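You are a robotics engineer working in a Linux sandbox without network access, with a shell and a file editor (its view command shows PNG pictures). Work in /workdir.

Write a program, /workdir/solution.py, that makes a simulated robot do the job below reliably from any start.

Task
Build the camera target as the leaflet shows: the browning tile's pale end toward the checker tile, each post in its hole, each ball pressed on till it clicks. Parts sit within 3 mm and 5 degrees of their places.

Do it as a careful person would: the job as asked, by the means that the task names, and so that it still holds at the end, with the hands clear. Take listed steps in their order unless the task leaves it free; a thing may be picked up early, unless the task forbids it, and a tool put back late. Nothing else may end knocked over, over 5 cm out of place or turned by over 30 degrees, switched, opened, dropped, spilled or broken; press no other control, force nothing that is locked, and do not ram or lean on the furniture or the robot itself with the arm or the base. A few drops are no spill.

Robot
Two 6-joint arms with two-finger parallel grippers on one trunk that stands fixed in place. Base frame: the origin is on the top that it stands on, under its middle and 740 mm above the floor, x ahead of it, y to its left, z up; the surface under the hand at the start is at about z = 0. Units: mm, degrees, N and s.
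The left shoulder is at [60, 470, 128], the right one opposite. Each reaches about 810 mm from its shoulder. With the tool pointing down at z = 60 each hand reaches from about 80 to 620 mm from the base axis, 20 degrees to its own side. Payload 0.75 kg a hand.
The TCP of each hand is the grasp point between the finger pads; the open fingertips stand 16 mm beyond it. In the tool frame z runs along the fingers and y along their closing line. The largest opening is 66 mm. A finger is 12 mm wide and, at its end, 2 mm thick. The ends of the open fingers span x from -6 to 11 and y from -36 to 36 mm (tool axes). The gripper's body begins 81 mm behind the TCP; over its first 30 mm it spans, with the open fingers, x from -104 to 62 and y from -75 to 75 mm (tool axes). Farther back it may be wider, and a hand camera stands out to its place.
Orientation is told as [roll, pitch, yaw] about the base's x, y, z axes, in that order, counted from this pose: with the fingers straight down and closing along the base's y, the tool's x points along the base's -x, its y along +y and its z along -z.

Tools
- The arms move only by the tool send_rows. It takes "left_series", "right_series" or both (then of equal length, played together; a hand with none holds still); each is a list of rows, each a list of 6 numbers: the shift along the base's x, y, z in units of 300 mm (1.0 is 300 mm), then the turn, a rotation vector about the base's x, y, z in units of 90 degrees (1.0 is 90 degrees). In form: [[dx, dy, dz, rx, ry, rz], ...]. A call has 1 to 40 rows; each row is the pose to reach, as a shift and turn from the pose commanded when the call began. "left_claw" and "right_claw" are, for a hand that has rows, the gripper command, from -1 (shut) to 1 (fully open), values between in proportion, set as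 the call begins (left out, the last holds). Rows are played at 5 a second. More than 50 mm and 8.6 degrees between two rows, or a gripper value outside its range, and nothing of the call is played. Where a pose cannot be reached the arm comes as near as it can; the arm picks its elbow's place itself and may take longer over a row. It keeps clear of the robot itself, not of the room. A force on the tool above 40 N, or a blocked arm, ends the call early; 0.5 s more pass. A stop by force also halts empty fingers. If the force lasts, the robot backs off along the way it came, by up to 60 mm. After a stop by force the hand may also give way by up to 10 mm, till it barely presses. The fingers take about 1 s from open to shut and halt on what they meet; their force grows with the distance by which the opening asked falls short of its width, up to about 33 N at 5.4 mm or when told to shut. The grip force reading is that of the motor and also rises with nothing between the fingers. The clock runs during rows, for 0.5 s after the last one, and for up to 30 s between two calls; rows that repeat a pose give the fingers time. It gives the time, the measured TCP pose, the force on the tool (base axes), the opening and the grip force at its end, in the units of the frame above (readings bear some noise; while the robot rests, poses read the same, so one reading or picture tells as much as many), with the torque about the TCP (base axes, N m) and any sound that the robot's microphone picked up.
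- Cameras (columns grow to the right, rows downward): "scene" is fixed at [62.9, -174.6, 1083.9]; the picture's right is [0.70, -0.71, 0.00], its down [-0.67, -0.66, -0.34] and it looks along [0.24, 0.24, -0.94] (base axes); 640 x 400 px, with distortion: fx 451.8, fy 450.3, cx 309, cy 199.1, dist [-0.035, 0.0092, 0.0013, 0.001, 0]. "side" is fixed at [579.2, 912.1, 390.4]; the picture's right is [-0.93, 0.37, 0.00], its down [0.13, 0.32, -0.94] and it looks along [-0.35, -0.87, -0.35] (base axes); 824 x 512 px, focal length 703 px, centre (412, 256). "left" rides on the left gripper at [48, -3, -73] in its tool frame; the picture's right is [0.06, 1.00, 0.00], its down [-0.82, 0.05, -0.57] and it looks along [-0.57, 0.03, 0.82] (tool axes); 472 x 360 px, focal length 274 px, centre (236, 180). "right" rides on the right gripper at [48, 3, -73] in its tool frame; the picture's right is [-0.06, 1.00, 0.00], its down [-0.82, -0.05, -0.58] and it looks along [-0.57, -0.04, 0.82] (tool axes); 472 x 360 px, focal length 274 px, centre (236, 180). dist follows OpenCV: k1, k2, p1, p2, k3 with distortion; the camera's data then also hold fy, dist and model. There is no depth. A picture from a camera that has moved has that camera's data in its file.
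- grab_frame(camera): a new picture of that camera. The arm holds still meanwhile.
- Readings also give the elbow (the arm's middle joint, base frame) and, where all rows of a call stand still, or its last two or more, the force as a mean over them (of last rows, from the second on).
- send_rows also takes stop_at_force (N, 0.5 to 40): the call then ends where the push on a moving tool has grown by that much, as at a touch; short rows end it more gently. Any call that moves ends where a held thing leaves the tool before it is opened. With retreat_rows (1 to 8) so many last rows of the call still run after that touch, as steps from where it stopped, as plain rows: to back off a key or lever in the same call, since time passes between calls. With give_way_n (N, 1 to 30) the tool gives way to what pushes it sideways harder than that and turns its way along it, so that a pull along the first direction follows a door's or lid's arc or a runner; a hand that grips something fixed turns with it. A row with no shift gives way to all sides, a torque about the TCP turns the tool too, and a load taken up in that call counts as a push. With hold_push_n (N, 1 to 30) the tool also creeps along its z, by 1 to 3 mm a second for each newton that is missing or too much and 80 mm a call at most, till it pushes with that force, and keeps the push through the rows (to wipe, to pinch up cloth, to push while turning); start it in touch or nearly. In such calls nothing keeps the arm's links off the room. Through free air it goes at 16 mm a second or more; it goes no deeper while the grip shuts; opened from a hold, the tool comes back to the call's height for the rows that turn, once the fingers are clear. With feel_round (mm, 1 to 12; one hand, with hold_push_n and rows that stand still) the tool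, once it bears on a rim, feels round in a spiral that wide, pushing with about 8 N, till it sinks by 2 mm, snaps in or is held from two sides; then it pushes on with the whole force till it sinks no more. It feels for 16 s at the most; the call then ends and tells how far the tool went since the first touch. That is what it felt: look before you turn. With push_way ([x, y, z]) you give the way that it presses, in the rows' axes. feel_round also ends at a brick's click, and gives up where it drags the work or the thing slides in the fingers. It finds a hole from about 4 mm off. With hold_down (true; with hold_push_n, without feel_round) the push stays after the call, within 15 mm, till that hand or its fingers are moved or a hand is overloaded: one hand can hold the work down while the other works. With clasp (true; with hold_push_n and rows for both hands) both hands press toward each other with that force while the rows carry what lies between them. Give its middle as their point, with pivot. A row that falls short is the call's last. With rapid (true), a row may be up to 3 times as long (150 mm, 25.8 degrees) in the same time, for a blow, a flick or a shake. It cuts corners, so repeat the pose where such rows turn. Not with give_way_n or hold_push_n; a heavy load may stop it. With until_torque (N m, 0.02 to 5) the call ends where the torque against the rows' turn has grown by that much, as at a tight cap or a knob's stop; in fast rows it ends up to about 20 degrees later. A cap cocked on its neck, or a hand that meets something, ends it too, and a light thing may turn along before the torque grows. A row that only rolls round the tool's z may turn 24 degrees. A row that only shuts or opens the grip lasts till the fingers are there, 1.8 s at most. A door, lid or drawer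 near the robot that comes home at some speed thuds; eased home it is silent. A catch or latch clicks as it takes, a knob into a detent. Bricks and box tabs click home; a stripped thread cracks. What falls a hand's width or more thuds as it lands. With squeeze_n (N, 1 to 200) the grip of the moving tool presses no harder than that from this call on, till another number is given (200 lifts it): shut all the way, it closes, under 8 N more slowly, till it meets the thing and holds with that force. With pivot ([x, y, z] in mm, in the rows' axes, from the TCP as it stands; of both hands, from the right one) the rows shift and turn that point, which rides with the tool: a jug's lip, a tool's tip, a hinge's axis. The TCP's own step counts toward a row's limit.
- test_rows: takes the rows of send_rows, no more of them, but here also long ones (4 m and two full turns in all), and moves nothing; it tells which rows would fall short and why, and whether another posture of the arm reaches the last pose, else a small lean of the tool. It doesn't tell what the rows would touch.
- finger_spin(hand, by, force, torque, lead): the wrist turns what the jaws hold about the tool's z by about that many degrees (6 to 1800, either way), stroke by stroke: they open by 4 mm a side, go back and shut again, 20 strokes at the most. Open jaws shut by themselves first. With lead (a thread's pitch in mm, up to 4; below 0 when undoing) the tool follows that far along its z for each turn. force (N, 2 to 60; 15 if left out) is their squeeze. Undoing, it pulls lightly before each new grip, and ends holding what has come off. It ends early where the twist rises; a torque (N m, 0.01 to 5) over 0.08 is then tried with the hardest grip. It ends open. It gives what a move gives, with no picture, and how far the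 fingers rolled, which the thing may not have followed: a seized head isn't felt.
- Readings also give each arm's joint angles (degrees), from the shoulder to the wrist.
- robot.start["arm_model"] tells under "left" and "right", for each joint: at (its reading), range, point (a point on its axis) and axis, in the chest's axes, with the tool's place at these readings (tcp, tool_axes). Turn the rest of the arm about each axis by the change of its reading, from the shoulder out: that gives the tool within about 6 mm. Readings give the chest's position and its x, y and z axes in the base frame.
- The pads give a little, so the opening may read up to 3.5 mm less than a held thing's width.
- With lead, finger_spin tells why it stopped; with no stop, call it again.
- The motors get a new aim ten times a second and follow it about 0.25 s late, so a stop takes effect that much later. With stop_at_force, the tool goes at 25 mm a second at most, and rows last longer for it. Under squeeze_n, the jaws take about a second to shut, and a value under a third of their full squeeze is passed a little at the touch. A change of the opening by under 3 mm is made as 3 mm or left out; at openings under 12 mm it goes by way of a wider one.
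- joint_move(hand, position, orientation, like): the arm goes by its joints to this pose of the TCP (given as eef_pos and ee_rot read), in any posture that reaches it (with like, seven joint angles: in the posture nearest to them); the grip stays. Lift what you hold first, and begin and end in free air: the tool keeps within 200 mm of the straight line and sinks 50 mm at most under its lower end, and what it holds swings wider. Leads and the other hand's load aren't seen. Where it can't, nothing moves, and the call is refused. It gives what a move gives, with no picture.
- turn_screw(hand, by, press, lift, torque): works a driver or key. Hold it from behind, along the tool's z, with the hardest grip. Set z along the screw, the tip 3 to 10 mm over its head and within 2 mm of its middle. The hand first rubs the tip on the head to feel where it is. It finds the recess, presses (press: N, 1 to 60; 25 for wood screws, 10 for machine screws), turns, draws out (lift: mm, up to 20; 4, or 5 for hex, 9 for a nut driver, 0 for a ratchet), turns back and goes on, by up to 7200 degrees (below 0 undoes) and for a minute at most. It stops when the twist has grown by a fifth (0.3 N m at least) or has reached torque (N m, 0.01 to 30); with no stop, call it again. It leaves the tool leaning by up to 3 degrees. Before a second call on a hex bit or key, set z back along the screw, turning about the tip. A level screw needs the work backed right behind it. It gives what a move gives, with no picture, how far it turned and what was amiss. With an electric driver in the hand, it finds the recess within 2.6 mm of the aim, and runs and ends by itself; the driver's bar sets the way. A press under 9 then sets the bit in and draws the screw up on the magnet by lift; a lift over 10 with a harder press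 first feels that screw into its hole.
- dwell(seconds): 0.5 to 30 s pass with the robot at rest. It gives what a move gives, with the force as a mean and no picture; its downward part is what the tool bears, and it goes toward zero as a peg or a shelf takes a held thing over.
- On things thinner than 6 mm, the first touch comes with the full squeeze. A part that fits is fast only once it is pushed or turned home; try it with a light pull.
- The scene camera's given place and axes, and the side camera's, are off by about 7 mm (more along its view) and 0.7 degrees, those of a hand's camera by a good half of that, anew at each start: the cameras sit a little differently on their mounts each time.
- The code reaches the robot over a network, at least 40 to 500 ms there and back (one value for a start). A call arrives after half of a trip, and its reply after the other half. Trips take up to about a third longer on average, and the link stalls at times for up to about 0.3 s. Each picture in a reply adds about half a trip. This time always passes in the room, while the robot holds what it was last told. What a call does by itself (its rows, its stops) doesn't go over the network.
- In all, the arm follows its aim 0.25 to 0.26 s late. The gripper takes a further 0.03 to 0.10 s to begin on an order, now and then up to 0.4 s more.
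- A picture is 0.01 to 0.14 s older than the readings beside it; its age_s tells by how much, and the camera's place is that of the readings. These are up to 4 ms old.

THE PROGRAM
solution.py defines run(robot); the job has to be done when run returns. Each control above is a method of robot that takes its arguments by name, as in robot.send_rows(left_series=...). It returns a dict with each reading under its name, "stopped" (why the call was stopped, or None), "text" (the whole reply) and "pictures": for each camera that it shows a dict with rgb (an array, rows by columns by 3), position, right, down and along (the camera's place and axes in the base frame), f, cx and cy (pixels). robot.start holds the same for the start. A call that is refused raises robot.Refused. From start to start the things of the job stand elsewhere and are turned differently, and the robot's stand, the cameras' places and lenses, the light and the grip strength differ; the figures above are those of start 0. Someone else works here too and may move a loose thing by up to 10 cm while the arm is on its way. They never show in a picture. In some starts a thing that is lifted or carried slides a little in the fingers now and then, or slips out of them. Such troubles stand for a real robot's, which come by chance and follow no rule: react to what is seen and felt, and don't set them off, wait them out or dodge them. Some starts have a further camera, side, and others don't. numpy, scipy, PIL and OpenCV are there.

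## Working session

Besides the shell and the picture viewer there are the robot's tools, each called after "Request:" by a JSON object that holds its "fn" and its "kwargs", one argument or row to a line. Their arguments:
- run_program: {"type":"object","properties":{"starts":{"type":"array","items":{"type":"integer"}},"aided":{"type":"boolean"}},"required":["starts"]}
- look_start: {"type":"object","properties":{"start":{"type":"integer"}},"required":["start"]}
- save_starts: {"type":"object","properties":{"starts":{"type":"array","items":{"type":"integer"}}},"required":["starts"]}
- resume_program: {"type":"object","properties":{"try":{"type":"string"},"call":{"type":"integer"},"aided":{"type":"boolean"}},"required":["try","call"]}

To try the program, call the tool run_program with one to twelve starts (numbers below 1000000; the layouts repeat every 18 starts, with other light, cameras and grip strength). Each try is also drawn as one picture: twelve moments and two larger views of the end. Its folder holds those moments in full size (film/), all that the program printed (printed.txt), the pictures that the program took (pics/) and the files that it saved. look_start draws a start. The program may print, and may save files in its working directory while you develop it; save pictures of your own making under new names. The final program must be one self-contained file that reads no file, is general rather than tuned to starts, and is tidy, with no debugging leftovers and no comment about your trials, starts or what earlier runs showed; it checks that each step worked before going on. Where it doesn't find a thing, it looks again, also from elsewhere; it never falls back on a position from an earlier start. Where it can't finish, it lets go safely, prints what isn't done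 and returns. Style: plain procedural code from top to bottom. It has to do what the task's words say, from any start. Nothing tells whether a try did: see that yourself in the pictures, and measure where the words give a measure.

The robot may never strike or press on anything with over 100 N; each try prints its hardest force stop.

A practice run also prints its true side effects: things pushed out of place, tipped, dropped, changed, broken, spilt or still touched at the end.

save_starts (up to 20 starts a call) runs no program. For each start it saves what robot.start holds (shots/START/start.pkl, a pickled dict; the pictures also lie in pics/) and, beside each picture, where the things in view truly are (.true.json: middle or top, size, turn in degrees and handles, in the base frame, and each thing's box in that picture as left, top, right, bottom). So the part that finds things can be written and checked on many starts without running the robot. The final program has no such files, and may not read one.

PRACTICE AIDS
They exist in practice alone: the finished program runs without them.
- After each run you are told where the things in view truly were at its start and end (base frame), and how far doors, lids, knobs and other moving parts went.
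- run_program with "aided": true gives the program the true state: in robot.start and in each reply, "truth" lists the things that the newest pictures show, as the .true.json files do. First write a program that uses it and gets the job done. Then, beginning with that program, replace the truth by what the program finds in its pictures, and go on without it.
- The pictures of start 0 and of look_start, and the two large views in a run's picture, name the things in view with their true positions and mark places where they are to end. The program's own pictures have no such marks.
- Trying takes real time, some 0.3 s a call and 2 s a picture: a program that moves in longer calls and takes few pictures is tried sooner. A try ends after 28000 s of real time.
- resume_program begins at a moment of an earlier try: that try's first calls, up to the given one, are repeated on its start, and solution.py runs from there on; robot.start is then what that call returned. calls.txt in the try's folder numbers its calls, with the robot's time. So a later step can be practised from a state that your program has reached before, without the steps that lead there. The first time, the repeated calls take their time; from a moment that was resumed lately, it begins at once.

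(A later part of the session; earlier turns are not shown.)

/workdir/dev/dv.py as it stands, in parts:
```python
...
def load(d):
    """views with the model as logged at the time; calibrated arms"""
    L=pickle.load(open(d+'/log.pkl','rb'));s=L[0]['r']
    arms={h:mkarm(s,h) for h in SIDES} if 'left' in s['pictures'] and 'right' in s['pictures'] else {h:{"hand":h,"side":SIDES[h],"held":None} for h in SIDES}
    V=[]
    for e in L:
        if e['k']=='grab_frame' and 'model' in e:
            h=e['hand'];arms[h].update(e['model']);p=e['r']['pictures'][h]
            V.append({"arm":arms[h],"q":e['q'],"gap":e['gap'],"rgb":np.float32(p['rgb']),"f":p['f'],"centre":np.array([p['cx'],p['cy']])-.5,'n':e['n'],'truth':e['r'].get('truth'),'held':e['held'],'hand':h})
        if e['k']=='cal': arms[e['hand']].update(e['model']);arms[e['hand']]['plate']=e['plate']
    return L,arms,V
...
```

Request:
{"fn": "run_program", "kwargs": {
  "starts": [96,97,98,99,100,101,102,103,104,105,106,107],
  "aided": true
}}

```text
start 96: the program ran to its end; ended at 828 s after 480 calls; force stops 0; side effects: none; picture: runs/020_start96/film.png
truly, at the start (base frame, mm): target plate middle [296.0, -21.0, 13.0], turned -88.0 degrees; checker tile middle [320.0, -238.0, 8.0], turned 43.0 degrees; browning tile middle [38.0, -125.0, 8.0], turned -5.0 degrees; red post middle [149.0, 343.0, 13.0], turned 86.0 degrees; blue post middle [345.0, 140.0, 51.0], turned 147.0 degrees; green post middle [157.0, 228.0, 44.0], turned 30.0 degrees; yellow post middle [410.0, 178.0, 36.0], turned 154.0 degrees; purple post middle [160.0, 114.0, 29.0], turned 14.0 degrees; marker ball middle [330.0, -467.0, 14.0], turned -52.0 degrees; marker ball middle [338.0, -380.0, 14.0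], turned -98.0 degrees; marker ball middle [271.0, -330.0, 14.0], turned 145.0 degrees; marker ball middle [307.0, -520.0, 14.0], turned 36.0 degrees; marker ball middle [130.0, -80.0, 14.0], turned -51.0 degrees; post block middle [250.0, 280.0, 10.0], turned -90.0 degrees; peg strip middle [200.0, -300.0, 7.0], turned -90.0 degrees; leaflet middle [506.0, -280.0, 133.0], turned -89.0 degrees
truly, at the end (base frame, mm): target plate middle [296.0, -21.0, 13.0], turned -88.0 degrees; checker tile middle [244.0, 34.0, 30.0], turned 92.0 degrees; browning tile middle [248.0, -71.0, 30.0], turned -88.0 degrees; red post middle [355.0, 71.0, 67.0], turned -45.0 degrees; blue post middle [359.0, -49.0, 59.0], turned 130.0 degrees; green post middle [361.0, -109.0, 52.0], turned -87.0 degrees; yellow post middle [307.0, 9.0, 44.0], turned 171.0 degrees; purple post middle [312.0, -111.0, 37.0], turned -13.0 degrees; marker ball middle [359.0, -49.0, 116.0], turned -49.0 degrees; marker ball middle [307.0, 9.0, 86.0], turned -95.0 degrees; marker ball middle [361.0, -109.0, 101.0], turned 160.0 degrees; marker ball middle [355.0, 71.0, 131.0], turned -142.0 degrees; marker ball middle [312.0, -111.0, 72.0], turned -77.0 degrees; leaflet middle [506.0, -280.0, 133.0], turned -89.0 degrees; post block middle [250.0, 280.0, 10.0], turned -90.0 degrees; peg strip middle [200.0, -300.0, 7.0], turned -90.0 degrees
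The camera target is built.
cpu 136

start 97: the program ran to its end; ended at 919 s after 589 calls; force stops 0; side effects: none; picture: runs/020_start97/film.png
truly, at the start (base frame, mm): target plate middle [384.0, 88.0, 13.0], turned -85.0 degrees; checker tile middle [453.0, -116.0, 8.0], turned 68.0 degrees; browning tile middle [452.0, -201.0, 8.0], turned 1.0 degrees; red post middle [296.0, 577.0, 13.0], turned -66.0 degrees; blue post middle [132.0, 239.0, 51.0], turned 155.0 degrees; green post middle [446.0, 406.0, 44.0], turned 132.0 degrees; yellow post middle [276.0, 359.0, 36.0], turned 117.0 degrees; purple post middle [267.0, 290.0, 29.0], turned 58.0 degrees; marker ball middle [486.0, -348.0, 14.0], turned -165.0 degrees; marker ball middle [340.0, -360.0, 14.0], turned -2.0 degrees; marker ball middle [236.0, -168.0, 14.0], turned 60.0 degrees; marker ball middle [226.0, -100.0, 14.0], turned 90.0 degrees; marker ball middle [104.0, -311.0, 14.0], turned 132.0 degrees; peg strip middle [300.0, -200.0, 7.0], turned -90.0 degrees; post block middle [350.0, 380.0, 10.0], turned -90.0 degrees; leaflet middle [624.0, -184.0, 133.0], turned -90.0 degrees
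truly, at the end (base frame, mm): target plate middle [384.0, 88.0, 13.0], turned -85.0 degrees; checker tile middle [329.0, 141.0, 30.0], turned 95.0 degrees; browning tile middle [338.0, 35.0, 30.0], turned -85.0 degrees; red post middle [437.0, 183.0, 67.0], turned -36.0 degrees; blue post middle [448.0, 64.0, 59.0], turned -175.0 degrees; green post middle [453.0, 4.0, 52.0], turned 109.0 degrees; yellow post middle [393.0, 118.0, 44.0], turned 121.0 degrees; purple post middle [404.0, -1.0, 37.0], turned -71.0 degrees; marker ball middle [437.0, 183.0, 131.0], turned 141.0 degrees; marker ball middle [453.0, 4.0, 101.0], turned 122.0 degrees; marker ball middle [393.0, 118.0, 86.0], turned 95.0 degrees; marker ball middle [404.0, -1.0, 72.0], turned 81.0 degrees; marker ball middle [448.0, 64.0, 116.0], turned -43.0 degrees; post block middle [350.0, 380.0, 10.0], turned -90.0 degrees; peg strip middle [300.0, -200.0, 7.0], turned -90.0 degrees
The camera target is built.
cpu 168

start 98: the program ran to its end; ended at 1220 s after 736 calls; force stops 0; side effects: none; picture: runs/020_start98/film.png
truly, at the start (base frame, mm): target plate middle [333.0, -7.0, 13.0], turned 5.0 degrees; checker tile middle [411.0, -182.0, 8.0], turned 12.0 degrees; browning tile middle [445.0, -407.0, 8.0], turned -74.0 degrees; red post middle [495.0, 296.0, 13.0], turned -16.0 degrees; blue post middle [338.0, 178.0, 51.0], turned 18.0 degrees; green post middle [248.0, 287.0, 44.0], turned 178.0 degrees; yellow post middle [277.0, 129.0, 36.0], turned 22.0 degrees; purple post middle [373.0, 526.0, 29.0], turned -86.0 degrees; marker ball middle [379.0, -290.0, 14.0], turned 120.0 degrees; marker ball middle [292.0, -261.0, 22.0], turned 6.0 degrees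; marker ball middle [220.0, -310.0, 14.0], turned 156.0 degrees; marker ball middle [377.0, -362.0, 14.0], turned 114.0 degrees; marker ball middle [188.0, -397.0, 14.0], turned -24.0 degrees; peg strip middle [300.0, -250.0, 7.0], turned -90.0 degrees; post block middle [350.0, 330.0, 10.0], turned -90.0 degrees; leaflet middle [627.0, -173.0, 133.0], turned -90.0 degrees
truly, at the end (base frame, mm): target plate middle [333.0, -7.0, 13.0], turned 5.0 degrees; checker tile middle [280.0, -61.0, 30.0], turned 5.0 degrees; browning tile middle [385.0, -53.0, 30.0], turned 5.0 degrees; red post middle [238.0, 47.0, 67.0], turned 116.0 degrees; blue post middle [358.0, 57.0, 59.0], turned 5.0 degrees; green post middle [417.0, 62.0, 52.0], turned 170.0 degrees; yellow post middle [302.0, 3.0, 44.0], turned 6.0 degrees; purple post middle [421.0, 12.0, 37.0], turned -160.0 degrees; marker ball middle [417.0, 62.0, 101.0], turned 34.0 degrees; marker ball middle [238.0, 47.0, 131.0], turned -19.0 degrees; marker ball middle [358.0, 57.0, 116.0], turned 6.0 degrees; marker ball middle [421.0, 12.0, 72.0], turned 12.0 degrees; marker ball middle [302.0, 3.0, 86.0], turned -124.0 degrees; post block middle [350.0, 330.0, 10.0], turned -90.0 degrees; peg strip middle [300.0, -250.0, 7.0], turned -90.0 degrees
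Setback: the yellow post won't go into its place
  at 274
Setback: the ball has slid in the fingers
  at 614
The camera target is built.
cpu 227

start 99: the program ran to its end; ended at 696 s after 480 calls; force stops 0; side effects: none; picture: runs/020_start99/film.png
truly, at the start (base frame, mm): target plate middle [353.0, 167.0, 13.0], turned -90.0 degrees; checker tile middle [212.0, -79.0, 8.0], turned -72.0 degrees; browning tile middle [194.0, -304.0, 8.0], turned 24.0 degrees; red post middle [269.0, 448.0, 13.0], turned -3.0 degrees; blue post middle [502.0, 459.0, 51.0], turned -81.0 degrees; green post middle [299.0, 617.0, 44.0], turned -57.0 degrees; yellow post middle [454.0, 369.0, 36.0], turned -16.0 degrees; purple post middle [454.0, 527.0, 29.0], turned 122.0 degrees; marker ball middle [176.0, -202.0, 14.0], turned 117.0 degrees; marker ball middle [163.0, 151.0, 14.0], turned 131.0 degrees; marker ball middle [389.0, 14.0, 14.0], turned -113.0 degrees; marker ball middle [434.0, -48.0, 14.0], turned 112.0 degrees; marker ball middle [415.0, -198.0, 14.0], turned 97.0 degrees; post block middle [350.0, 430.0, 10.0], turned -90.0 degrees; peg strip middle [300.0, -150.0, 7.0], turned -90.0 degrees; leaflet middle [608.0, -128.0, 133.0], turned -89.0 degrees
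truly, at the end (base frame, mm): target plate middle [353.0, 167.0, 13.0], turned -90.0 degrees; checker tile middle [302.0, 226.0, 30.0], turned -90.0 degrees; browning tile middle [303.0, 119.0, 30.0], turned -90.0 degrees; red post middle [414.0, 257.0, 67.0], turned -39.0 degrees; blue post middle [415.0, 137.0, 59.0], turned -118.0 degrees; green post middle [415.0, 78.0, 52.0], turned -97.0 degrees; yellow post middle [365.0, 197.0, 44.0], turned -28.0 degrees; purple post middle [364.0, 78.0, 37.0], turned 52.0 degrees; marker ball middle [415.0, 78.0, 101.0], turned -141.0 degrees; marker ball middle [365.0, 197.0, 86.0], turned 161.0 degrees; marker ball middle [414.0, 257.0, 131.0], turned 113.0 degrees; marker ball middle [415.0, 137.0, 116.0], turned 127.0 degrees; marker ball middle [364.0, 78.0, 72.0], turned -143.0 degrees; post block middle [350.0, 430.0, 10.0], turned -90.0 degrees
The camera target is built.
cpu 143

start 100: the program ran to its end; ended at 750 s after 534 calls; force stops 0; side effects: none; picture: runs/020_start100/film.png
truly, at the start (base frame, mm): target plate middle [374.0, 129.0, 13.0], turned -91.0 degrees; checker tile middle [412.0, -101.0, 8.0], turned -129.0 degrees; browning tile middle [336.0, -340.0, 8.0], turned -34.0 degrees; red post middle [432.0, 461.0, 16.0], turned 100.0 degrees; blue post middle [546.0, 332.0, 51.0], turned -7.0 degrees; green post middle [223.0, 488.0, 44.0], turned 143.0 degrees; yellow post middle [182.0, 94.0, 36.0], turned 122.0 degrees; purple post middle [418.0, 594.0, 29.0], turned -45.0 degrees; marker ball middle [284.0, 283.0, 14.0], turned 76.0 degrees; marker ball middle [145.0, -66.0, 14.0], turned 124.0 degrees; marker ball middle [134.0, -263.0, 14.0], turned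 -33.0 degrees; marker ball middle [237.0, -140.0, 14.0], turned 17.0 degrees; marker ball middle [108.0, 101.0, 14.0], turned -41.0 degrees; post block middle [350.0, 430.0, 10.0], turned -90.0 degrees; peg strip middle [300.0, -150.0, 7.0], turned -90.0 degrees
truly, at the end (base frame, mm): target plate middle [374.0, 129.0, 13.0], turned -91.0 degrees; checker tile middle [326.0, 187.0, 30.0], turned -91.0 degrees; browning tile middle [324.0, 82.0, 30.0], turned -91.0 degrees; red post middle [438.0, 218.0, 67.0], turned 14.0 degrees; blue post middle [436.0, 98.0, 59.0], turned -36.0 degrees; green post middle [435.0, 37.0, 52.0], turned -126.0 degrees; yellow post middle [387.0, 158.0, 44.0], turned 165.0 degrees; purple post middle [385.0, 38.0, 37.0], turned -121.0 degrees; marker ball middle [438.0, 218.0, 131.0], turned 149.0 degrees; marker ball middle [387.0, 158.0, 86.0], turned 169.0 degrees; marker ball middle [385.0, 38.0, 72.0], turned -49.0 degrees; marker ball middle [435.0, 37.0, 101.0], turned 46.0 degrees; marker ball middle [436.0, 98.0, 116.0], turned 2.0 degrees; post block middle [350.0, 430.0, 10.0], turned -90.0 degrees
The camera target is built.
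cpu 144

start 101: the program ran to its end; ended at 854 s after 558 calls; force stops 0; side effects: none; picture: runs/020_start101/film.png
truly, at the start (base frame, mm): target plate middle [382.0, 114.0, 13.0], turned -93.0 degrees; checker tile middle [413.0, -339.0, 8.0], turned 71.0 degrees; browning tile middle [312.0, -425.0, 8.0], turned 125.0 degrees; red post middle [477.0, 319.0, 12.0], turned 97.0 degrees; blue post middle [546.0, 211.0, 51.0], turned 149.0 degrees; green post middle [204.0, 307.0, 44.0], turned 72.0 degrees; yellow post middle [214.0, 204.0, 36.0], turned -169.0 degrees; purple post middle [266.0, 344.0, 29.0], turned 145.0 degrees; marker ball middle [210.0, 141.0, 14.0], turned -138.0 degrees; marker ball middle [441.0, -43.0, 14.0], turned -12.0 degrees; marker ball middle [151.0, -179.0, 14.0], turned -78.0 degrees; marker ball middle [164.0, 5.0, 14.0], turned -19.0 degrees; marker ball middle [223.0, -74.0, 14.0], turned 173.0 degrees; peg strip middle [300.0, -200.0, 7.0], turned -90.0 degrees; post block middle [350.0, 380.0, 10.0], turned -90.0 degrees; leaflet middle [617.0, -187.0, 133.0], turned -90.0 degrees
truly, at the end (base frame, mm): target plate middle [382.0, 114.0, 13.0], turned -93.0 degrees; checker tile middle [334.0, 175.0, 30.0], turned 87.0 degrees; browning tile middle [329.0, 69.0, 30.0], turned -93.0 degrees; red post middle [448.0, 201.0, 67.0], turned -48.0 degrees; blue post middle [441.0, 80.0, 59.0], turned 131.0 degrees; green post middle [439.0, 20.0, 52.0], turned 97.0 degrees; yellow post middle [395.0, 143.0, 44.0], turned -144.0 degrees; purple post middle [389.0, 23.0, 37.0], turned -130.0 degrees; marker ball middle [439.0, 20.0, 101.0], turned -129.0 degrees; marker ball middle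 [448.0, 201.0, 131.0], turned 13.0 degrees; marker ball middle [395.0, 143.0, 86.0], turned -37.0 degrees; marker ball middle [389.0, 23.0, 72.0], turned 8.0 degrees; marker ball middle [441.0, 80.0, 116.0], turned -160.0 degrees; post block middle [350.0, 380.0, 10.0], turned -90.0 degrees; peg strip middle [300.0, -200.0, 7.0], turned -90.0 degrees
Setback: the ball isn't where it was
  at 435
The camera target is built.
cpu 191

start 102: the program ran to its end; ended at 913 s after 529 calls; force stops 0; side effects: none; picture: runs/020_start102/film.png
truly, at the start (base frame, mm): target plate middle [334.0, -30.0, 13.0], turned 88.0 degrees; checker tile middle [124.0, -63.0, 8.0], turned -24.0 degrees; browning tile middle [379.0, -306.0, 8.0], turned -164.0 degrees; red post middle [223.0, 284.0, 16.0], turned -90.0 degrees; blue post middle [101.0, 33.0, 51.0], turned 73.0 degrees; green post middle [152.0, 110.0, 44.0], turned -65.0 degrees; yellow post middle [519.0, 303.0, 36.0], turned 67.0 degrees; purple post middle [194.0, 364.0, 29.0], turned -63.0 degrees; marker ball middle [337.0, -396.0, 14.0], turned -145.0 degrees; marker ball middle [141.0, -252.0, 14.0], turned -82.0 degrees; marker ball middle [250.0, -487.0, 14.0], turned 92.0 degrees; marker ball middle [200.0, 27.0, 14.0], turned -83.0 degrees; marker ball middle [148.0, -350.0, 14.0], turned -23.0 degrees; post block middle [305.0, 287.0, 10.0], turned -89.0 degrees; peg strip middle [250.0, -300.0, 7.0], turned -90.0 degrees; leaflet middle [564.0, -263.0, 133.0], turned -87.0 degrees
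truly, at the end (base frame, mm): target plate middle [334.0, -30.0, 13.0], turned 88.0 degrees; checker tile middle [381.0, -90.0, 30.0], turned -92.0 degrees; browning tile middle [386.0, 16.0, 30.0], turned 88.0 degrees; red post middle [269.0, -117.0, 67.0], turned 48.0 degrees; blue post middle [273.0, 3.0, 59.0], turned 84.0 degrees; green post middle [276.0, 63.0, 52.0], turned -37.0 degrees; yellow post middle [321.0, -60.0, 44.0], turned 42.0 degrees; purple post middle [325.0, 60.0, 37.0], turned -79.0 degrees; marker ball middle [276.0, 63.0, 101.0], turned 62.0 degrees; marker ball middle [321.0, -60.0, 86.0], turned -99.0 degrees; marker ball middle [269.0, -117.0, 131.0], turned 150.0 degrees; marker ball middle [273.0, 3.0, 116.0], turned 5.0 degrees; marker ball middle [325.0, 60.0, 72.0], turned 126.0 degrees; peg strip middle [250.0, -300.0, 7.0], turned -90.0 degrees; post block middle [305.0, 287.0, 10.0], turned -89.0 degrees; leaflet middle [564.0, -263.0, 133.0], turned -87.0 degrees
The camera target is built.
cpu 139

start 103: the program ran to its end; ended at 1036 s after 604 calls; force stops 0; side effects: none; picture: runs/020_start103/film.png
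truly, at the start (base frame, mm): target plate middle [311.0, -6.0, 13.0], turned -88.0 degrees; checker tile middle [169.0, -191.0, 8.0], turned -60.0 degrees; browning tile middle [234.0, -517.0, 8.0], turned -133.0 degrees; red post middle [474.0, 62.0, 13.0], turned -42.0 degrees; blue post middle [442.0, 270.0, 51.0], turned 130.0 degrees; green post middle [265.0, 484.0, 44.0], turned 108.0 degrees; yellow post middle [124.0, 244.0, 36.0], turned 76.0 degrees; purple post middle [196.0, 401.0, 13.0], turned -72.0 degrees; marker ball middle [153.0, -98.0, 14.0], turned -34.0 degrees; marker ball middle [328.0, -172.0, 14.0], turned 126.0 degrees; marker ball middle [162.0, -302.0, 14.0], turned 153.0 degrees; marker ball middle [323.0, -269.0, 14.0], turned -38.0 degrees; marker ball middle [375.0, -196.0, 14.0], turned -28.0 degrees; leaflet middle [556.0, -267.0, 133.0], turned -93.0 degrees; peg strip middle [250.0, -300.0, 7.0], turned -90.0 degrees; post block middle [297.0, 294.0, 10.0], turned -86.0 degrees
truly, at the end (base frame, mm): target plate middle [311.0, -6.0, 13.0], turned -88.0 degrees; checker tile middle [258.0, 49.0, 30.0], turned -88.0 degrees; browning tile middle [263.0, -56.0, 30.0], turned -88.0 degrees; red post middle [370.0, 86.0, 67.0], turned -43.0 degrees; blue post middle [374.0, -34.0, 59.0], turned 104.0 degrees; green post middle [376.0, -94.0, 52.0], turned 152.0 degrees; yellow post middle [322.0, 25.0, 44.0], turned 98.0 degrees; purple post middle [327.0, -96.0, 37.0], turned 33.0 degrees; marker ball middle [327.0, -96.0, 72.0], turned -61.0 degrees; marker ball middle [370.0, 86.0, 131.0], turned 54.0 degrees; marker ball middle [322.0, 25.0, 86.0], turned 6.0 degrees; marker ball middle [376.0, -94.0, 101.0], turned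 -22.0 degrees; marker ball middle [374.0, -34.0, 116.0], turned 64.0 degrees; post block middle [297.0, 294.0, 10.0], turned -86.0 degrees; peg strip middle [250.0, -300.0, 7.0], turned -90.0 degrees; leaflet middle [556.0, -267.0, 133.0], turned -93.0 degrees
The camera target is built.
cpu 183

start 104: the program ran to its end; ended at 1245 s after 799 calls; force stops 0; side effects: none; picture: runs/020_start104/film.png
truly, at the start (base frame, mm): target plate middle [196.0, 12.0, 13.0], turned 4.0 degrees; checker tile middle [389.0, -105.0, 8.0], turned 149.0 degrees; browning tile middle [368.0, -256.0, 8.0], turned -127.0 degrees; red post middle [432.0, 359.0, 13.0], turned -168.0 degrees; blue post middle [165.0, 196.0, 51.0], turned 7.0 degrees; green post middle [362.0, 297.0, 44.0], turned -156.0 degrees; yellow post middle [446.0, 176.0, 36.0], turned 12.0 degrees; purple post middle [422.0, 98.0, 29.0], turned -148.0 degrees; marker ball middle [219.0, -446.0, 14.0], turned -72.0 degrees; marker ball middle [390.0, 33.0, 14.0], turned 118.0 degrees; marker ball middle [258.0, -297.0, 22.0], turned -104.0 degrees; marker ball middle [101.0, -209.0, 14.0], turned -28.0 degrees; marker ball middle [150.0, -365.0, 14.0], turned -88.0 degrees; post block middle [300.0, 280.0, 10.0], turned -90.0 degrees; leaflet middle [559.0, -158.0, 133.0], turned -86.0 degrees; peg strip middle [235.0, -268.0, 7.0], turned -82.0 degrees
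truly, at the end (base frame, mm): target plate middle [196.0, 12.0, 13.0], turned 4.0 degrees; checker tile middle [142.0, -42.0, 30.0], turned 4.0 degrees; browning tile middle [247.0, -34.0, 30.0], turned 4.0 degrees; red post middle [102.0, 68.0, 67.0], turned -28.0 degrees; blue post middle [222.0, 76.0, 59.0], turned 8.0 degrees; green post middle [281.0, 80.0, 52.0], turned 159.0 degrees; yellow post middle [165.0, 21.0, 44.0], turned -38.0 degrees; purple post middle [285.0, 30.0, 37.0], turned -175.0 degrees; marker ball middle [165.0, 21.0, 86.0], turned -24.0 degrees; marker ball middle [281.0, 80.0, 101.0], turned -145.0 degrees; marker ball middle [102.0, 68.0, 131.0], turned 109.0 degrees; marker ball middle [285.0, 30.0, 72.0], turned -40.0 degrees; marker ball middle [222.0, 76.0, 116.0], turned 156.0 degrees; post block middle [300.0, 280.0, 10.0], turned -90.0 degrees; peg strip middle [235.0, -268.0, 7.0], turned -82.0 degrees
Setback: the browning tile isn't where it was
  at 98
Setback: the red post won't go into its place
  at 435
The camera target is built.
cpu 252

start 105: the program ran to its end; ended at 1073 s after 578 calls; force stops 0; side effects: none; picture: runs/020_start105/film.png
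truly, at the start (base frame, mm): target plate middle [369.0, 70.0, 13.0], turned 92.0 degrees; checker tile middle [456.0, -153.0, 8.0], turned -64.0 degrees; browning tile middle [424.0, -392.0, 8.0], turned 66.0 degrees; red post middle [171.0, 267.0, 13.0], turned 106.0 degrees; blue post middle [564.0, 368.0, 51.0], turned 84.0 degrees; green post middle [263.0, 397.0, 44.0], turned -45.0 degrees; yellow post middle [443.0, 389.0, 36.0], turned 165.0 degrees; purple post middle [429.0, 263.0, 29.0], turned -41.0 degrees; marker ball middle [77.0, -98.0, 14.0], turned -76.0 degrees; marker ball middle [311.0, -398.0, 14.0], turned 165.0 degrees; marker ball middle [370.0, -155.0, 14.0], turned -163.0 degrees; marker ball middle [208.0, -195.0, 14.0], turned 178.0 degrees; marker ball middle [375.0, -253.0, 14.0], turned 95.0 degrees; peg strip middle [300.0, -200.0, 7.0], turned -90.0 degrees; post block middle [350.0, 380.0, 10.0], turned -90.0 degrees; leaflet middle [620.0, -166.0, 133.0], turned -91.0 degrees
truly, at the end (base frame, mm): target plate middle [369.0, 70.0, 13.0], turned 92.0 degrees; checker tile middle [421.0, 14.0, 30.0], turned 92.0 degrees; browning tile middle [417.0, 120.0, 30.0], turned 92.0 degrees; red post middle [310.0, -22.0, 67.0], turned 90.0 degrees; blue post middle [306.0, 98.0, 59.0], turned 26.0 degrees; green post middle [304.0, 158.0, 52.0], turned -65.0 degrees; yellow post middle [358.0, 40.0, 44.0], turned 111.0 degrees; purple post middle [354.0, 159.0, 37.0], turned -54.0 degrees; marker ball middle [354.0, 159.0, 72.0], turned -28.0 degrees; marker ball middle [310.0, -22.0, 131.0], turned -148.0 degrees; marker ball middle [358.0, 40.0, 86.0], turned -146.0 degrees; marker ball middle [304.0, 158.0, 101.0], turned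 -166.0 degrees; marker ball middle [306.0, 98.0, 116.0], turned 23.0 degrees; post block middle [350.0, 380.0, 10.0], turned -90.0 degrees; peg strip middle [300.0, -200.0, 7.0], turned -90.0 degrees
Setback: the browning tile isn't where it was
  at 103
The camera target is built.
cpu 189

start 106: the program ran to its end; ended at 1128 s after 633 calls; force stops 0; side effects: none; picture: runs/020_start106/film.png
truly, at the start (base frame, mm): target plate middle [235.0, -16.0, 13.0], turned -88.0 degrees; checker tile middle [80.0, -161.0, 8.0], turned -98.0 degrees; browning tile middle [351.0, -369.0, 8.0], turned 100.0 degrees; red post middle [334.0, 471.0, 13.0], turned -93.0 degrees; blue post middle [194.0, 287.0, 51.0], turned 113.0 degrees; green post middle [409.0, -14.0, 44.0], turned 165.0 degrees; yellow post middle [187.0, 390.0, 36.0], turned -31.0 degrees; purple post middle [508.0, 194.0, 13.0], turned -67.0 degrees; marker ball middle [221.0, -469.0, 14.0], turned -87.0 degrees; marker ball middle [378.0, -153.0, 14.0], turned 53.0 degrees; marker ball middle [358.0, -278.0, 14.0], turned 90.0 degrees; marker ball middle [397.0, -215.0, 14.0], turned -56.0 degrees; marker ball middle [102.0, -280.0, 14.0], turned 168.0 degrees; post block middle [370.0, 269.0, 10.0], turned -65.0 degrees; leaflet middle [562.0, -191.0, 133.0], turned -92.0 degrees; peg strip middle [250.0, -300.0, 7.0], turned -90.0 degrees
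truly, at the end (base frame, mm): target plate middle [235.0, -16.0, 13.0], turned -88.0 degrees; checker tile middle [184.0, 41.0, 30.0], turned -88.0 degrees; browning tile middle [187.0, -65.0, 30.0], turned -88.0 degrees; red post middle [294.0, 76.0, 67.0], turned -89.0 degrees; blue post middle [298.0, -44.0, 59.0], turned 110.0 degrees; green post middle [300.0, -104.0, 52.0], turned 167.0 degrees; yellow post middle [246.0, 14.0, 44.0], turned -73.0 degrees; purple post middle [250.0, -105.0, 37.0], turned -103.0 degrees; marker ball middle [294.0, 76.0, 131.0], turned -160.0 degrees; marker ball middle [250.0, -105.0, 72.0], turned 42.0 degrees; marker ball middle [298.0, -44.0, 116.0], turned 123.0 degrees; marker ball middle [300.0, -104.0, 101.0], turned -40.0 degrees; marker ball middle [246.0, 14.0, 86.0], turned 172.0 degrees; peg strip middle [250.0, -300.0, 7.0], turned -90.0 degrees; post block middle [370.0, 269.0, 10.0], turned -65.0 degrees
Setback: the browning tile isn't where it was
  at 101
The camera target is built.
cpu 189

start 107: the program ran to its end; ended at 858 s after 532 calls; force stops 0; side effects: none; picture: runs/020_start107/film.png
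truly, at the start (base frame, mm): target plate middle [376.0, -34.0, 13.0], turned -95.0 degrees; checker tile middle [346.0, -498.0, 8.0], turned -129.0 degrees; browning tile middle [422.0, -280.0, 8.0], turned -85.0 degrees; red post middle [197.0, 56.0, 13.0], turned -143.0 degrees; blue post middle [563.0, 172.0, 51.0], turned -60.0 degrees; green post middle [137.0, 169.0, 44.0], turned -2.0 degrees; yellow post middle [591.0, 53.0, 36.0], turned 170.0 degrees; purple post middle [468.0, 267.0, 29.0], turned 107.0 degrees; marker ball middle [240.0, -34.0, 14.0], turned 132.0 degrees; marker ball middle [171.0, -373.0, 14.0], turned -101.0 degrees; marker ball middle [456.0, -198.0, 14.0], turned -94.0 degrees; marker ball middle [191.0, -71.0, 14.0], turned 144.0 degrees; marker ball middle [228.0, -217.0, 14.0], turned 144.0 degrees; peg strip middle [300.0, -300.0, 7.0], turned -90.0 degrees; post block middle [350.0, 280.0, 10.0], turned -90.0 degrees; leaflet middle [608.0, -293.0, 133.0], turned -95.0 degrees
truly, at the end (base frame, mm): target plate middle [376.0, -34.0, 13.0], turned -95.0 degrees; checker tile middle [331.0, 28.0, 30.0], turned -95.0 degrees; browning tile middle [323.0, -77.0, 30.0], turned -95.0 degrees; red post middle [446.0, 50.0, 67.0], turned -68.0 degrees; blue post middle [436.0, -69.0, 59.0], turned -98.0 degrees; green post middle [430.0, -129.0, 52.0], turned 20.0 degrees; yellow post middle [390.0, -5.0, 44.0], turned 149.0 degrees; purple post middle [381.0, -124.0, 37.0], turned 160.0 degrees; marker ball middle [446.0, 50.0, 131.0], turned 158.0 degrees; marker ball middle [390.0, -5.0, 86.0], turned 121.0 degrees; marker ball middle [436.0, -69.0, 116.0], turned -85.0 degrees; marker ball middle [430.0, -129.0,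 101.0], turned 111.0 degrees; marker ball middle [381.0, -124.0, 72.0], turned 123.0 degrees; peg strip middle [300.0, -300.0, 7.0], turned -90.0 degrees; post block middle [350.0, 280.0, 10.0], turned -90.0 degrees; leaflet middle [608.0, -293.0, 133.0], turned -95.0 degrees
The camera target is built.
cpu 134
```

```bash
cd /workdir; cat tmp/n.sh; for a in "104 60 104" "105 60 108" "106 60 106" "101 425 440"; do echo "== $a"; tmp/n.sh 020 $a | grep -v cand | cut -c1-150 | tail -12; done; cat tmp/v6.py
```

```text
#!/bin/bash
# n.sh run start from to
grep -v TRUTH runs/$1_start$2/notes.txt | cut -c1-125 | awk -v a=$3 -v b=$4 '$1>=a && $1<=b'
== 104 60 104
84    refit plate m0.96 s0.32 [0.4 0.4 0.4 0.  0.  0. ]
87    held check m0.91 s0.95 [-0.   0.  -0.  -0.2 -0.1 -0.1]
87    refit plate m0.93 s0.31 [ 0.1 -0.2 -0.2  0.   0.  -0. ]
88    at [-0.   0.6  8. ] [0. 0.]
89    corner [0.5 0.3 0.3]
90    press 4 [0.4 0.4 0.4]
94    refit check m0.97 s1.00 [ 0.4 -0.  -0.3 -0.  -0.2 -0.1]
94    miss [ 0.4 -0.  -0.3 -0.  -0.2 -0.1]
94 PLAN browning tile [ 366.3 -257.5   16.2] -> plate right 0.0 cost 1.4 218.1
96    refit brown m0.98 s1.00 [-0.2  0.   2.   0.3 -0.3  0. ]
98    refit brown m0.21 s0.88 [10.6 -8.1 -0.   0.   0.  -0.4]
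98 SETBACK the browning tile isn't where it was
== 105 60 108
84    refit plate m1.00 s0.06 [-0.6 -0.2  0.4  0.   0.   0. ]
89    held check m0.92 s0.91 [ 0.1  0.  -0.1 -0.4 -0.5 -0.2]
89    refit plate m1.00 s0.09 [-0.2  0.1 -0.2  0.   0.   0. ]
93    at [0.7 0.6 5.3] [0. 0.]
94    corner [ 0.6 -0.8  0.7]
95    press 4 [ 0.6 -0.8  0.7]
99    refit check m0.89 s0.96 [-0.1  0.4 -0.1 -0.2  0.  -0. ]
99    miss [-0.1  0.4 -0.1 -0.2  0.  -0. ]
99 PLAN browning tile [ 430.3 -387.5   14.5] -> table right 0.0 cost 2.8 253.4
101    refit brown m0.97 s1.00 [-0.8  0.9 -0.2  0.2 -0.5  0.1]
103    refit brown m0.44 s0.88 [-1.4  3.9  0.6 -0.3 -0.6 -0.6]
103 SETBACK the browning tile isn't where it was
== 106 60 106
83    refit plate m1.00 s0.12 [ 0.2  0.3 -0.  -0.  -0.   0. ]
88    held check m0.91 s0.96 [ 0.  -0.  -0.   0.2  0.   0.1]
88    refit plate m0.94 s0.10 [ 0.2 -0.1  0.1 -0.  -0.  -0. ]
91    at [-0.7  0.3  7.6] [0. 0.]
92    corner [-0.3  0.5 -0.1]
93    press 4 [-0.4  0.5  0.1]
97    refit check m0.97 s1.00 [ 0.1  0.7 -0.4  0.6  0.   0.1]
97    miss [ 0.1  0.7 -0.4  0.6  0.   0.1]
97 PLAN browning tile [ 352.2 -365.2   15.4] -> plate right 0.0 cost 1.3 223.4
99    refit brown m0.99 s1.00 [-0.3  0.3  1.3 -0.1 -0.2  0.1]
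101    refit brown m0.14 s0.87 [10.7  3.3 -0.5 -0.   0.  -1.7]
101 SETBACK the browning tile isn't where it was
== 101 425 440
426    lower [1.  1.3 0.3]
430    refit ball m0.85 s1.00 [ 1.5  0.9 -0.8  0.   0.   0. ]
430    miss [ 1.5  0.9 -0.8  0.   0.   0. ]
431 PLAN ball [211.5  25.9  14.2] -> red post left 0.0 cost 1.5 680.0
433    refit ball m0.73 s1.00 [-0.6 -2.8 -5.   0.   0.  -0. ]
433    neck 1.06 245
435    refit ball m0.29 s1.00 [ 0.6  0.3  2.  -0.  -0.   0. ]
435 SETBACK the ball isn't where it was
import sys;sys.path.insert(0,'dev')
from dv import *
ims=[];C={}
for a in sys.argv[1:]:
    d,n=a.split(':');n=int(n);d='runs/'+d.replace('_','_start')
    if d not in C: C[d]=load(d)
    L,arms,V=C[d];v=[v for v in V if v['n']<=n][-1];n=v['n']
    F=[e for e in L if e['k']=='fit' and e['n']==n]
    items=[(SHAPES[e['name']],e['res']['pose'] if e['what']=='refit' else hand_pose(v['arm'],v['q'])@e['res']['pose']) for e in F]
    im=draw(v,camera_pose(v),items,1 if len(sys.argv)>3 else 2);cv2.putText(im,a.split(':')[0]+':%d'%n,(5,15),0,.5,(255,255,0));ims.append(im)
show('tmp/a.png',ims,3)
```

```bash
cd /workdir; cat > tmp/mv.py <<'EOF'
"""when did the truth of a loose thing change: mv.py RUN_START name"""
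import sys,pickle
for a in sys.argv[2:]:
    L=pickle.load(open('runs/'+a.replace('_','_start')+'/log.pkl','rb'));seen=[]
    for e in L:
        for t in (e.get('r') or {}).get('truth') or []:
            if sys.argv[1] in t['name']:
                k=(tuple(round(c/4) for c in t['centre']))
                if k not in seen:
                    seen.append(k)
                    if len(seen)<(4 if 'ball' not in sys.argv[1] else 40): print(a,e.get('n'),t['name'],t['centre'],t['yaw'])
EOF
python tmp/mv.py browning 020_104 020_105 020_106
```

```text
020_104 None browning tile [368.0, -256.0, 8.0] -127.0
020_104 97 browning tile [367.0, -228.0, 8.0] -127.0
020_104 98 browning tile [368.0, -202.0, 8.0] -127.0
020_105 None browning tile [424.0, -392.0, 8.0] 66.0
020_105 102 browning tile [446.0, -338.0, 8.0] 65.0
020_105 164 browning tile [445.0, -338.0, 8.0] 65.0
020_106 None browning tile [351.0, -369.0, 8.0] 100.0
020_106 100 browning tile [349.0, -375.0, 8.0] 99.0
020_106 101 browning tile [336.0, -430.0, 8.0] 98.0
```

```bash
cd /workdir; python tmp/mv.py ball 020_101 | awk '$2>400 && $2<470'; echo; tmp/n.sh 020 98 165 276 | grep -v cand | cut -c1-110 | head -120
```

```text
020_101 419 marker ball [443.0, -44.0, 15.0] -13.0
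020_101 420 marker ball [443.0, -44.0, 49.0] -14.0
020_101 422 marker ball [211.0, 29.0, 45.0] 16.0

167    held yello m0.97 s0.60 [ 0.   0.   0.1 -0.   0.2  0. ]
167    refit plate m0.98 s0.20 [ 0.2  0.2  0.3 -0.  -0.  -0. ]
168    at [-0.6 -0.2 17.3] [0. 0.]
169    lower [-0.  -1.5 12.8]
170    lower [ 1.  -3.5 12.8]
171    lower [-0.1 -1.4 19.1]
172    held yello m1.00 s0.61 [ 0.4  0.  -0.2 -0.1  1.4  0. ]
172    refit plate m0.98 s0.19 [-0.2 -0.2 -0.   0.  -0.  -0. ]
174    at [ 0.6 -3.3 16.3] [ 0.6 -3. ]
175    lower [ 0.6 -1.  13. ]
176    lower [-0.7  1.3 17.2]
177    held yello m0.96 s0.61 [ 0.   0.  -0.  -0.   0.1  0. ]
177    refit plate m0.96 s0.19 [ 0.3 -0.1 -0.4 -0.  -0.   0. ]
180    at [ 0.3 -4.9 16.9] [ 1.2 -4.4]
181    lower [ 0.4 -2.1 13.4]
182    lower [ 0.9 -2.1 19.1]
183    held yello m0.96 s0.61 [ 0.  -0.  -0.1  0.  -0.3 -0. ]
183    refit plate m0.96 s0.18 [-0.1  0.2  0.2 -0.   0.  -0. ]
186    at [ 0.7 -3.2 15.7] [ 1.3 -2.7]
187    lower [ 0.2 -1.4 13.1]
188    lower [ 0.   0.8 17.8]
189    held yello m0.96 s0.62 [ 0.   0.   0.1 -0.   0.3  0. ]
189    refit plate m0.96 s0.19 [-0.1  0.  -0.1  0.  -0.  -0. ]
192    at [ 0.1 -3.1 16.8] [ 0.1 -3.5]
193    lower [ 0.1  0.  13.2]
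194    lower [-0.4  0.5 17.8]
195    held yello m0.96 s0.62 [ 0.   0.  -0.  -0.   0.1  0. ]
195    refit plate m0.96 s0.19 [ 0.2  0.1  0.1 -0.   0.   0. ]
198    at [ 1.8 -4.5 17.6] [ 2.  -4.5]
199    lower [ 0.4 -1.5 13.3]
200    lower [-0.2 -0.3 17.9]
201    held yello m0.94 s0.62 [-0. -0.  0. -0.  0.  0.]
201    refit plate m0.95 s0.19 [-0.3 -0.4  0.3  0.   0.  -0. ]
202    at [ 1.1 -2.2 16.1] [ 0.4 -1.9]
203    lower [ 0.9 -0.4 13. ]
204    lower [ 0.8 -1.  19. ]
205    held yello m0.99 s0.62 [ 0. -0.  0.  0.  0. -0.]
205    refit plate m0.96 s0.19 [ 0.2  0.2 -0.2  0.  -0.   0. ]
207    at [ 1.  -5.4 17.2] [ 0.6 -4.9]
208    lower [ 1.  -0.9 13.3]
209    lower [ 0.5 -1.1 20.1]
210    held yello m1.00 s0.62 [-0.  -0.  -0.1  0.  -0.3 -0. ]
210    refit plate m0.96 s0.19 [-0.1  0.1 -0.1  0.   0.   0. ]
211    at [ 1.6 -3.7 16.4] [ 2.1 -3.1]
212    lower [-0.3 -0.8 13.1]
213    lower [-0.8 -0.3 17.5]
214    held yello m0.96 s0.62 [ 0.   0.   0.  -0.   0.2  0. ]
214    refit plate m0.96 s0.19 [ 0.1 -0.   0.2 -0.  -0.   0. ]
215    at [ 0.  -2.5 16.5] [-0.4 -2.4]
216    lower [ 0.9 -1.  12.9]
217    lower [ 0.4 -0.3 18.7]
218    held yello m0.97 s0.62 [ 0.   0.   0.  -0.   0.1  0. ]
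218    refit plate m0.96 s0.19 [-0.   0.1 -0.2 -0.  -0.  -0. ]
219    at [ 1.2 -5.2 17.5] [ 1.9 -5.5]
220    lower [-0.7  0.4 13.3]
221    lower [-0.1  0.9 18.5]
222    held yello m0.96 s0.62 [-0. -0.  0. -0.  0.  0.]
222    refit plate m0.96 s0.19 [-0.1 -0.1  0.1  0.   0.  -0. ]
224    at [ 0.8 -2.1 16.2] [ 1.1 -1.5]
225    lower [ 0. -1. 13.]
226    lower [-0.3  0.5 17.5]
227    held yello m0.96 s0.62 [ 0.  0. -0. -0. -0.  0.]
227    refit plate m0.98 s0.19 [ 0.3 -0.1  0.1 -0.   0.  -0. ]
231    at [ 0.2 -4.4 17.3] [-0.2 -4.3]
232    lower [ 1.1 -1.6 13. ]
233    lower [ 0.4 -0.4 18.9]
234    held yello m0.96 s0.63 [ 0.  -0.  -0.1  0.   0.  -0. ]
234    refit plate m0.96 s0.19 [-0.1  0.2  0.2  0.   0.  -0. ]
238    at [ 1.8 -5.3 17.9] [ 2.7 -4.4]
239    lower [-0.5 -1.3 13. ]
240    lower [-0.2 -0.2 16.8]
241    held yello m0.94 s0.63 [-0.   0.   0.  -0.   0.1  0. ]
241    refit plate m0.96 s0.19 [-0.3 -0.1 -0.1  0.   0.  -0. ]
243    at [-0.2 -1.2 15.4] [-0.4 -1.3]
244    lower [ 1.7 -0.5 13. ]
245    lower [ 0.6  0.5 18. ]
246    held yello m0.96 s0.63 [ 0.   0.   0.  -0.   0.1  0. ]
246    refit plate m0.96 s0.19 [ 0.3 -0.1 -0.1 -0.  -0.   0. ]
250    at [ 2.1 -5.1 17.1] [ 1.1 -5.9]
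251    lower [ 0.7 -1.4 13.3]
252    lower [ 0.2 -0.  18.5]
253    held yello m0.96 s0.63 [-0.  -0.  -0.1  0.  -0.1 -0. ]
253    refit plate m0.95 s0.18 [-0.  0. -0. -0.  0. -0.]
256    at [ 1.6 -2.9 16.2] [ 2.1 -2.1]
257    lower [-0.1 -0.7 13.1]
258    lower [-1.1  0.3 19.1]
259    held yello m0.97 s0.63 [ 0.   0.   0.1 -0.   0.2  0. ]
259    refit plate m0.98 s0.19 [ 0.1  0.2  0.1  0.  -0.  -0. ]
261    at [-1.2 -2.5 17.3] [-1.  -2.9]
262    lower [ 0.4 -0.5 13.1]
263    lower [-0.1 -0.3 17.7]
264    held yello m0.97 s0.63 [ 0.  0. -0. -0.  0.  0.]
264    refit plate m0.96 s0.19 [-0.4 -0.1  0.  -0.   0.   0. ]
266    at [ 2.2 -6.2 17.6] [ 2.7 -5.8]
267    lower [ 0.2 -1.6 13. ]
268    lower [ 0.1  0.  17.5]
269    held yello m0.97 s0.63 [-0.  -0.  -0.   0.  -0.1 -0. ]
269    refit plate m0.95 s0.19 [0.5 0.1 0.  0.  0.  0. ]
272    at [-0.1 -1.  17. ] [ 0.4 -0.6]
273    lower [-0.5 -1.4 13. ]
274    lower [ 0.2  0.6 19.2]
274 SETBACK the yellow post won't go into its place
```

```bash
cd /workdir; tmp/n.sh 020 98 150 168 | grep -v cand | cut -c1-110; echo ...;  tmp/n.sh 020 98 275 372 | grep -v cand | cut -c1-110 | head -50; cat > tmp/tr.py <<'EOF'
"""truth of a thing over calls: tr.py RUN_START name from to"""
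import sys,pickle
a,name,n0,n1=sys.argv[1],sys.argv[2],int(sys.argv[3]),int(sys.argv[4])
L=pickle.load(open('runs/'+a.replace('_','_start')+'/log.pkl','rb'))
for e in L:
    if n0<=e.get('n',-1)<=n1 and 'r' in e:
        for t in e['r'].get('truth') or []:
            if name in t['name']: print(e['n'],e['k'][:5],{k:v for k,v in t.items() if k in('centre','yaw','size','tilt','lean')})
EOF
python tmp/tr.py 020_98 yellow 165 200
```

```text
150    refit purpl m0.80 s1.00 [ 0.4 -0.1 -1.2 -0.3 -0.1 -0. ]
150    miss [ 0.4 -0.1 -1.2 -0.3 -0.1 -0. ]
150 PLAN yellow post [267.7 127.7  14.1] -> plate left 15.0 cost 2.3 298.7
152    refit yello m1.00 s1.00 [ 0.5 -0.1  0.8 -0.1 -0.3  0. ]
154    refit yello m1.00 s1.00 [ 0.1 -0.2 -1.   0.1  0.1 -0. ]
156    refit yello m0.99 s1.00 [ 0.1 -0.   0.1  0.2  0.1 -0. ]
158    gap 14.4
160    held yello m0.96 s0.60 [ 1.3  0.5  0.5  0.2  0.4 -0.1]
162    refit plate m1.00 s0.35 [-0.3  0.  -0.2 -0.   0.  -0.1]
164    held yello m0.99 s0.60 [ 0.   0.   0.4 -0.1  0.3  0. ]
164    refit plate m0.99 s0.22 [ 0.2 -0.1 -0.   0.  -0.  -0. ]
167    held yello m0.97 s0.60 [ 0.   0.   0.1 -0.   0.2  0. ]
167    refit plate m0.98 s0.20 [ 0.2  0.2  0.3 -0.  -0.  -0. ]
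168    at [-0.6 -0.2 17.3] [0. 0.]
...
323    leaflet 0.5824735897136477
323 STOCK lacking [] placed 3
323 PLAN yellow post [268.4 127.3  14. ] -> plate left 18.0 cost 0.5 528.0
325    refit plate m1.00 s0.36 [ 0.3 -0.1  0.1 -0.   0.   0. ]
327    held yello m0.97 s0.62 [ 0.2 -0.   0.   0.   0.1 -0. ]
327    refit plate m0.99 s0.21 [ 0.4 -0.4 -0.   0.  -0.  -0. ]
329    held yello m0.96 s0.62 [ 0.  0. -0. -0. -0.  0.]
329    refit plate m0.97 s0.20 [-0.   0.   0.1 -0.  -0.  -0. ]
330    at [ 0.2 -0.1 16.9] [0. 0.]
331    lower [ 0.5  0.  11.9]
332    lower [0.1 0.7 5.5]
333    lower [0.1 0.8 0.2]
334    press 4 [-0.1  0.9 -0.1]
338    refit yello m0.87 s0.89 [-0.  -0.4 -0.6  0.3  0.2  0. ]
338    miss [-0.  -0.4 -0.6  0.3  0.2  0. ]
338 PLAN green post [240.3 285.6  13. ] -> plate left 15.0 cost 2.6 577.9
340    refit green m0.99 s1.00 [ 0.6 -0.5 -0.2 -0.1 -0.1  0. ]
342    refit green m1.00 s1.00 [ 0.2  0.3  0.   0.3  0.3 -0. ]
344    refit green m0.98 s1.00 [0.1 0.2 0.4 0.  0.1 0. ]
347    gap 14.5
349    held green m0.98 s0.71 [ 5.2 -1.7 19.4  1.1  0.  -0.7]
349 PLAN green post [241.1 285.7  13.2] -> plate left 15.0 cost 0.6 593.6
351    refit plate m1.00 s0.22 [-0.4  0.6  0.   0.   0.   0. ]
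353    held green m0.99 s0.69 [ 0.8  0.5  2.7 -0.8 -0.4  0.2]
353    refit plate m1.00 s0.10 [ 0.3 -0.2  0.  -0.   0.   0.1]
355    held green m0.95 s0.69 [-0.   0.   0.2  0.   0.3 -0. ]
355    refit plate m1.00 s0.09 [-0.1 -0.1  0.  -0.  -0.   0. ]
358    at [ 0.1  0.1 16.5] [0. 0.]
359    lower [ 0.2  0.7 10.2]
360    lower [0.1 0.9 6.2]
361    lower [ 0.2  1.1 -0.8]
362    press 4 [ 0.1  1.1 -0.7]
366    refit green m0.85 s1.00 [ 0.7 -0.6 -0.2 -0.8 -0.6  0. ]
366    miss [ 0.7 -0.6 -0.2 -0.8 -0.6  0. ]
366 PLAN blue post [329.4 176.2  12.6] -> plate left 15.0 cost 2.9 617.8
368    refit blue  m1.00 s1.00 [ 0.6 -0.1 -0.2  0.1  0.1 -0. ]
370    refit blue  m0.96 s1.00 [ 0.2 -0.2  0.6  0.3  0.3 -0. ]
372    refit blue  m0.95 s1.00 [-0.1  0.3  0.2  0.   0.1 -0. ]
165 send_ {'centre': [302.0, 3.0, 70.0], 'size': [33.0, 33.0, 72.0], 'yaw': 11.0, 'tilt': 1}
166 send_ {'centre': [303.0, 2.0, 69.0], 'size': [33.0, 33.0, 72.0], 'yaw': 11.0, 'tilt': 1}
167 grab_ {'centre': [303.0, 2.0, 69.0], 'size': [33.0, 33.0, 72.0], 'yaw': 11.0, 'tilt': 1}
168 send_ {'centre': [301.0, 1.0, 62.0], 'size': [33.0, 33.0, 72.0], 'yaw': 11.0, 'tilt': 1}
169 send_ {'centre': [302.0, 0.0, 58.0], 'size': [33.0, 33.0, 72.0], 'yaw': 11.0, 'tilt': 1}
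170 send_ {'centre': [303.0, -2.0, 58.0], 'size': [33.0, 33.0, 72.0], 'yaw': 10.0, 'tilt': 1}
171 send_ {'centre': [302.0, 0.0, 64.0], 'size': [33.0, 33.0, 72.0], 'yaw': 10.0, 'tilt': 1}
172 grab_ {'centre': [302.0, 0.0, 64.0], 'size': [33.0, 33.0, 72.0], 'yaw': 10.0, 'tilt': 1}
173 send_ {'centre': [303.0, -2.0, 60.0], 'size': [33.0, 33.0, 72.0], 'yaw': 10.0, 'tilt': 1}
174 send_ {'centre': [302.0, -2.0, 61.0], 'size': [33.0, 33.0, 72.0], 'yaw': 10.0, 'tilt': 1}
175 send_ {'centre': [303.0, -2.0, 58.0], 'size': [33.0, 33.0, 72.0], 'yaw': 10.0, 'tilt': 2}
176 send_ {'centre': [302.0, 0.0, 62.0], 'size': [33.0, 33.0, 72.0], 'yaw': 10.0, 'tilt': 1}
177 grab_ {'centre': [302.0, -1.0, 62.0], 'size': [33.0, 33.0, 72.0], 'yaw': 10.0, 'tilt': 1}
178 send_ {'centre': [302.0, -2.0, 62.0], 'size': [33.0, 33.0, 72.0], 'yaw': 10.0, 'tilt': 1}
179 send_ {'centre': [302.0, -2.0, 61.0], 'size': [33.0, 33.0, 72.0], 'yaw': 10.0, 'tilt': 1}
180 send_ {'centre': [303.0, -4.0, 61.0], 'size': [33.0, 33.0, 72.0], 'yaw': 10.0, 'tilt': 1}
181 send_ {'centre': [304.0, -5.0, 58.0], 'size': [33.0, 33.0, 72.0], 'yaw': 10.0, 'tilt': 1}
182 send_ {'centre': [304.0, -5.0, 64.0], 'size': [33.0, 33.0, 72.0], 'yaw': 9.0, 'tilt': 1}
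183 grab_ {'centre': [304.0, -5.0, 64.0], 'size': [33.0, 33.0, 72.0], 'yaw': 9.0, 'tilt': 1}
184 send_ {'centre': [305.0, -4.0, 63.0], 'size': [33.0, 33.0, 72.0], 'yaw': 9.0, 'tilt': 1}
185 send_ {'centre': [303.0, -2.0, 60.0], 'size': [33.0, 33.0, 72.0], 'yaw': 9.0, 'tilt': 1}
186 send_ {'centre': [303.0, -2.0, 60.0], 'size': [33.0, 33.0, 72.0], 'yaw': 9.0, 'tilt': 1}
187 send_ {'centre': [304.0, -3.0, 58.0], 'size': [33.0, 33.0, 72.0], 'yaw': 9.0, 'tilt': 1}
188 send_ {'centre': [303.0, -1.0, 62.0], 'size': [33.0, 33.0, 72.0], 'yaw': 9.0, 'tilt': 0}
189 grab_ {'centre': [303.0, -1.0, 63.0], 'size': [33.0, 33.0, 72.0], 'yaw': 9.0, 'tilt': 0}
190 send_ {'centre': [304.0, -1.0, 62.0], 'size': [33.0, 33.0, 72.0], 'yaw': 9.0, 'tilt': 1}
191 send_ {'centre': [303.0, -1.0, 61.0], 'size': [33.0, 33.0, 72.0], 'yaw': 9.0, 'tilt': 1}
192 send_ {'centre': [302.0, -2.0, 61.0], 'size': [33.0, 33.0, 72.0], 'yaw': 9.0, 'tilt': 1}
193 send_ {'centre': [302.0, -2.0, 58.0], 'size': [33.0, 33.0, 72.0], 'yaw': 9.0, 'tilt': 1}
194 send_ {'centre': [302.0, -2.0, 63.0], 'size': [33.0, 33.0, 72.0], 'yaw': 9.0, 'tilt': 1}
195 grab_ {'centre': [302.0, -2.0, 63.0], 'size': [33.0, 33.0, 72.0], 'yaw': 9.0, 'tilt': 1}
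196 send_ {'centre': [302.0, -2.0, 62.0], 'size': [33.0, 33.0, 72.0], 'yaw': 9.0, 'tilt': 1}
197 send_ {'centre': [303.0, -2.0, 62.0], 'size': [33.0, 33.0, 72.0], 'yaw': 9.0, 'tilt': 1}
198 send_ {'centre': [304.0, -3.0, 62.0], 'size': [33.0, 33.0, 72.0], 'yaw': 9.0, 'tilt': 1}
199 send_ {'centre': [305.0, -4.0, 58.0], 'size': [33.0, 33.0, 72.0], 'yaw': 9.0, 'tilt': 1}
200 send_ {'centre': [304.0, -3.0, 63.0], 'size': [33.0, 33.0, 72.0], 'yaw': 9.0, 'tilt': 1}
```

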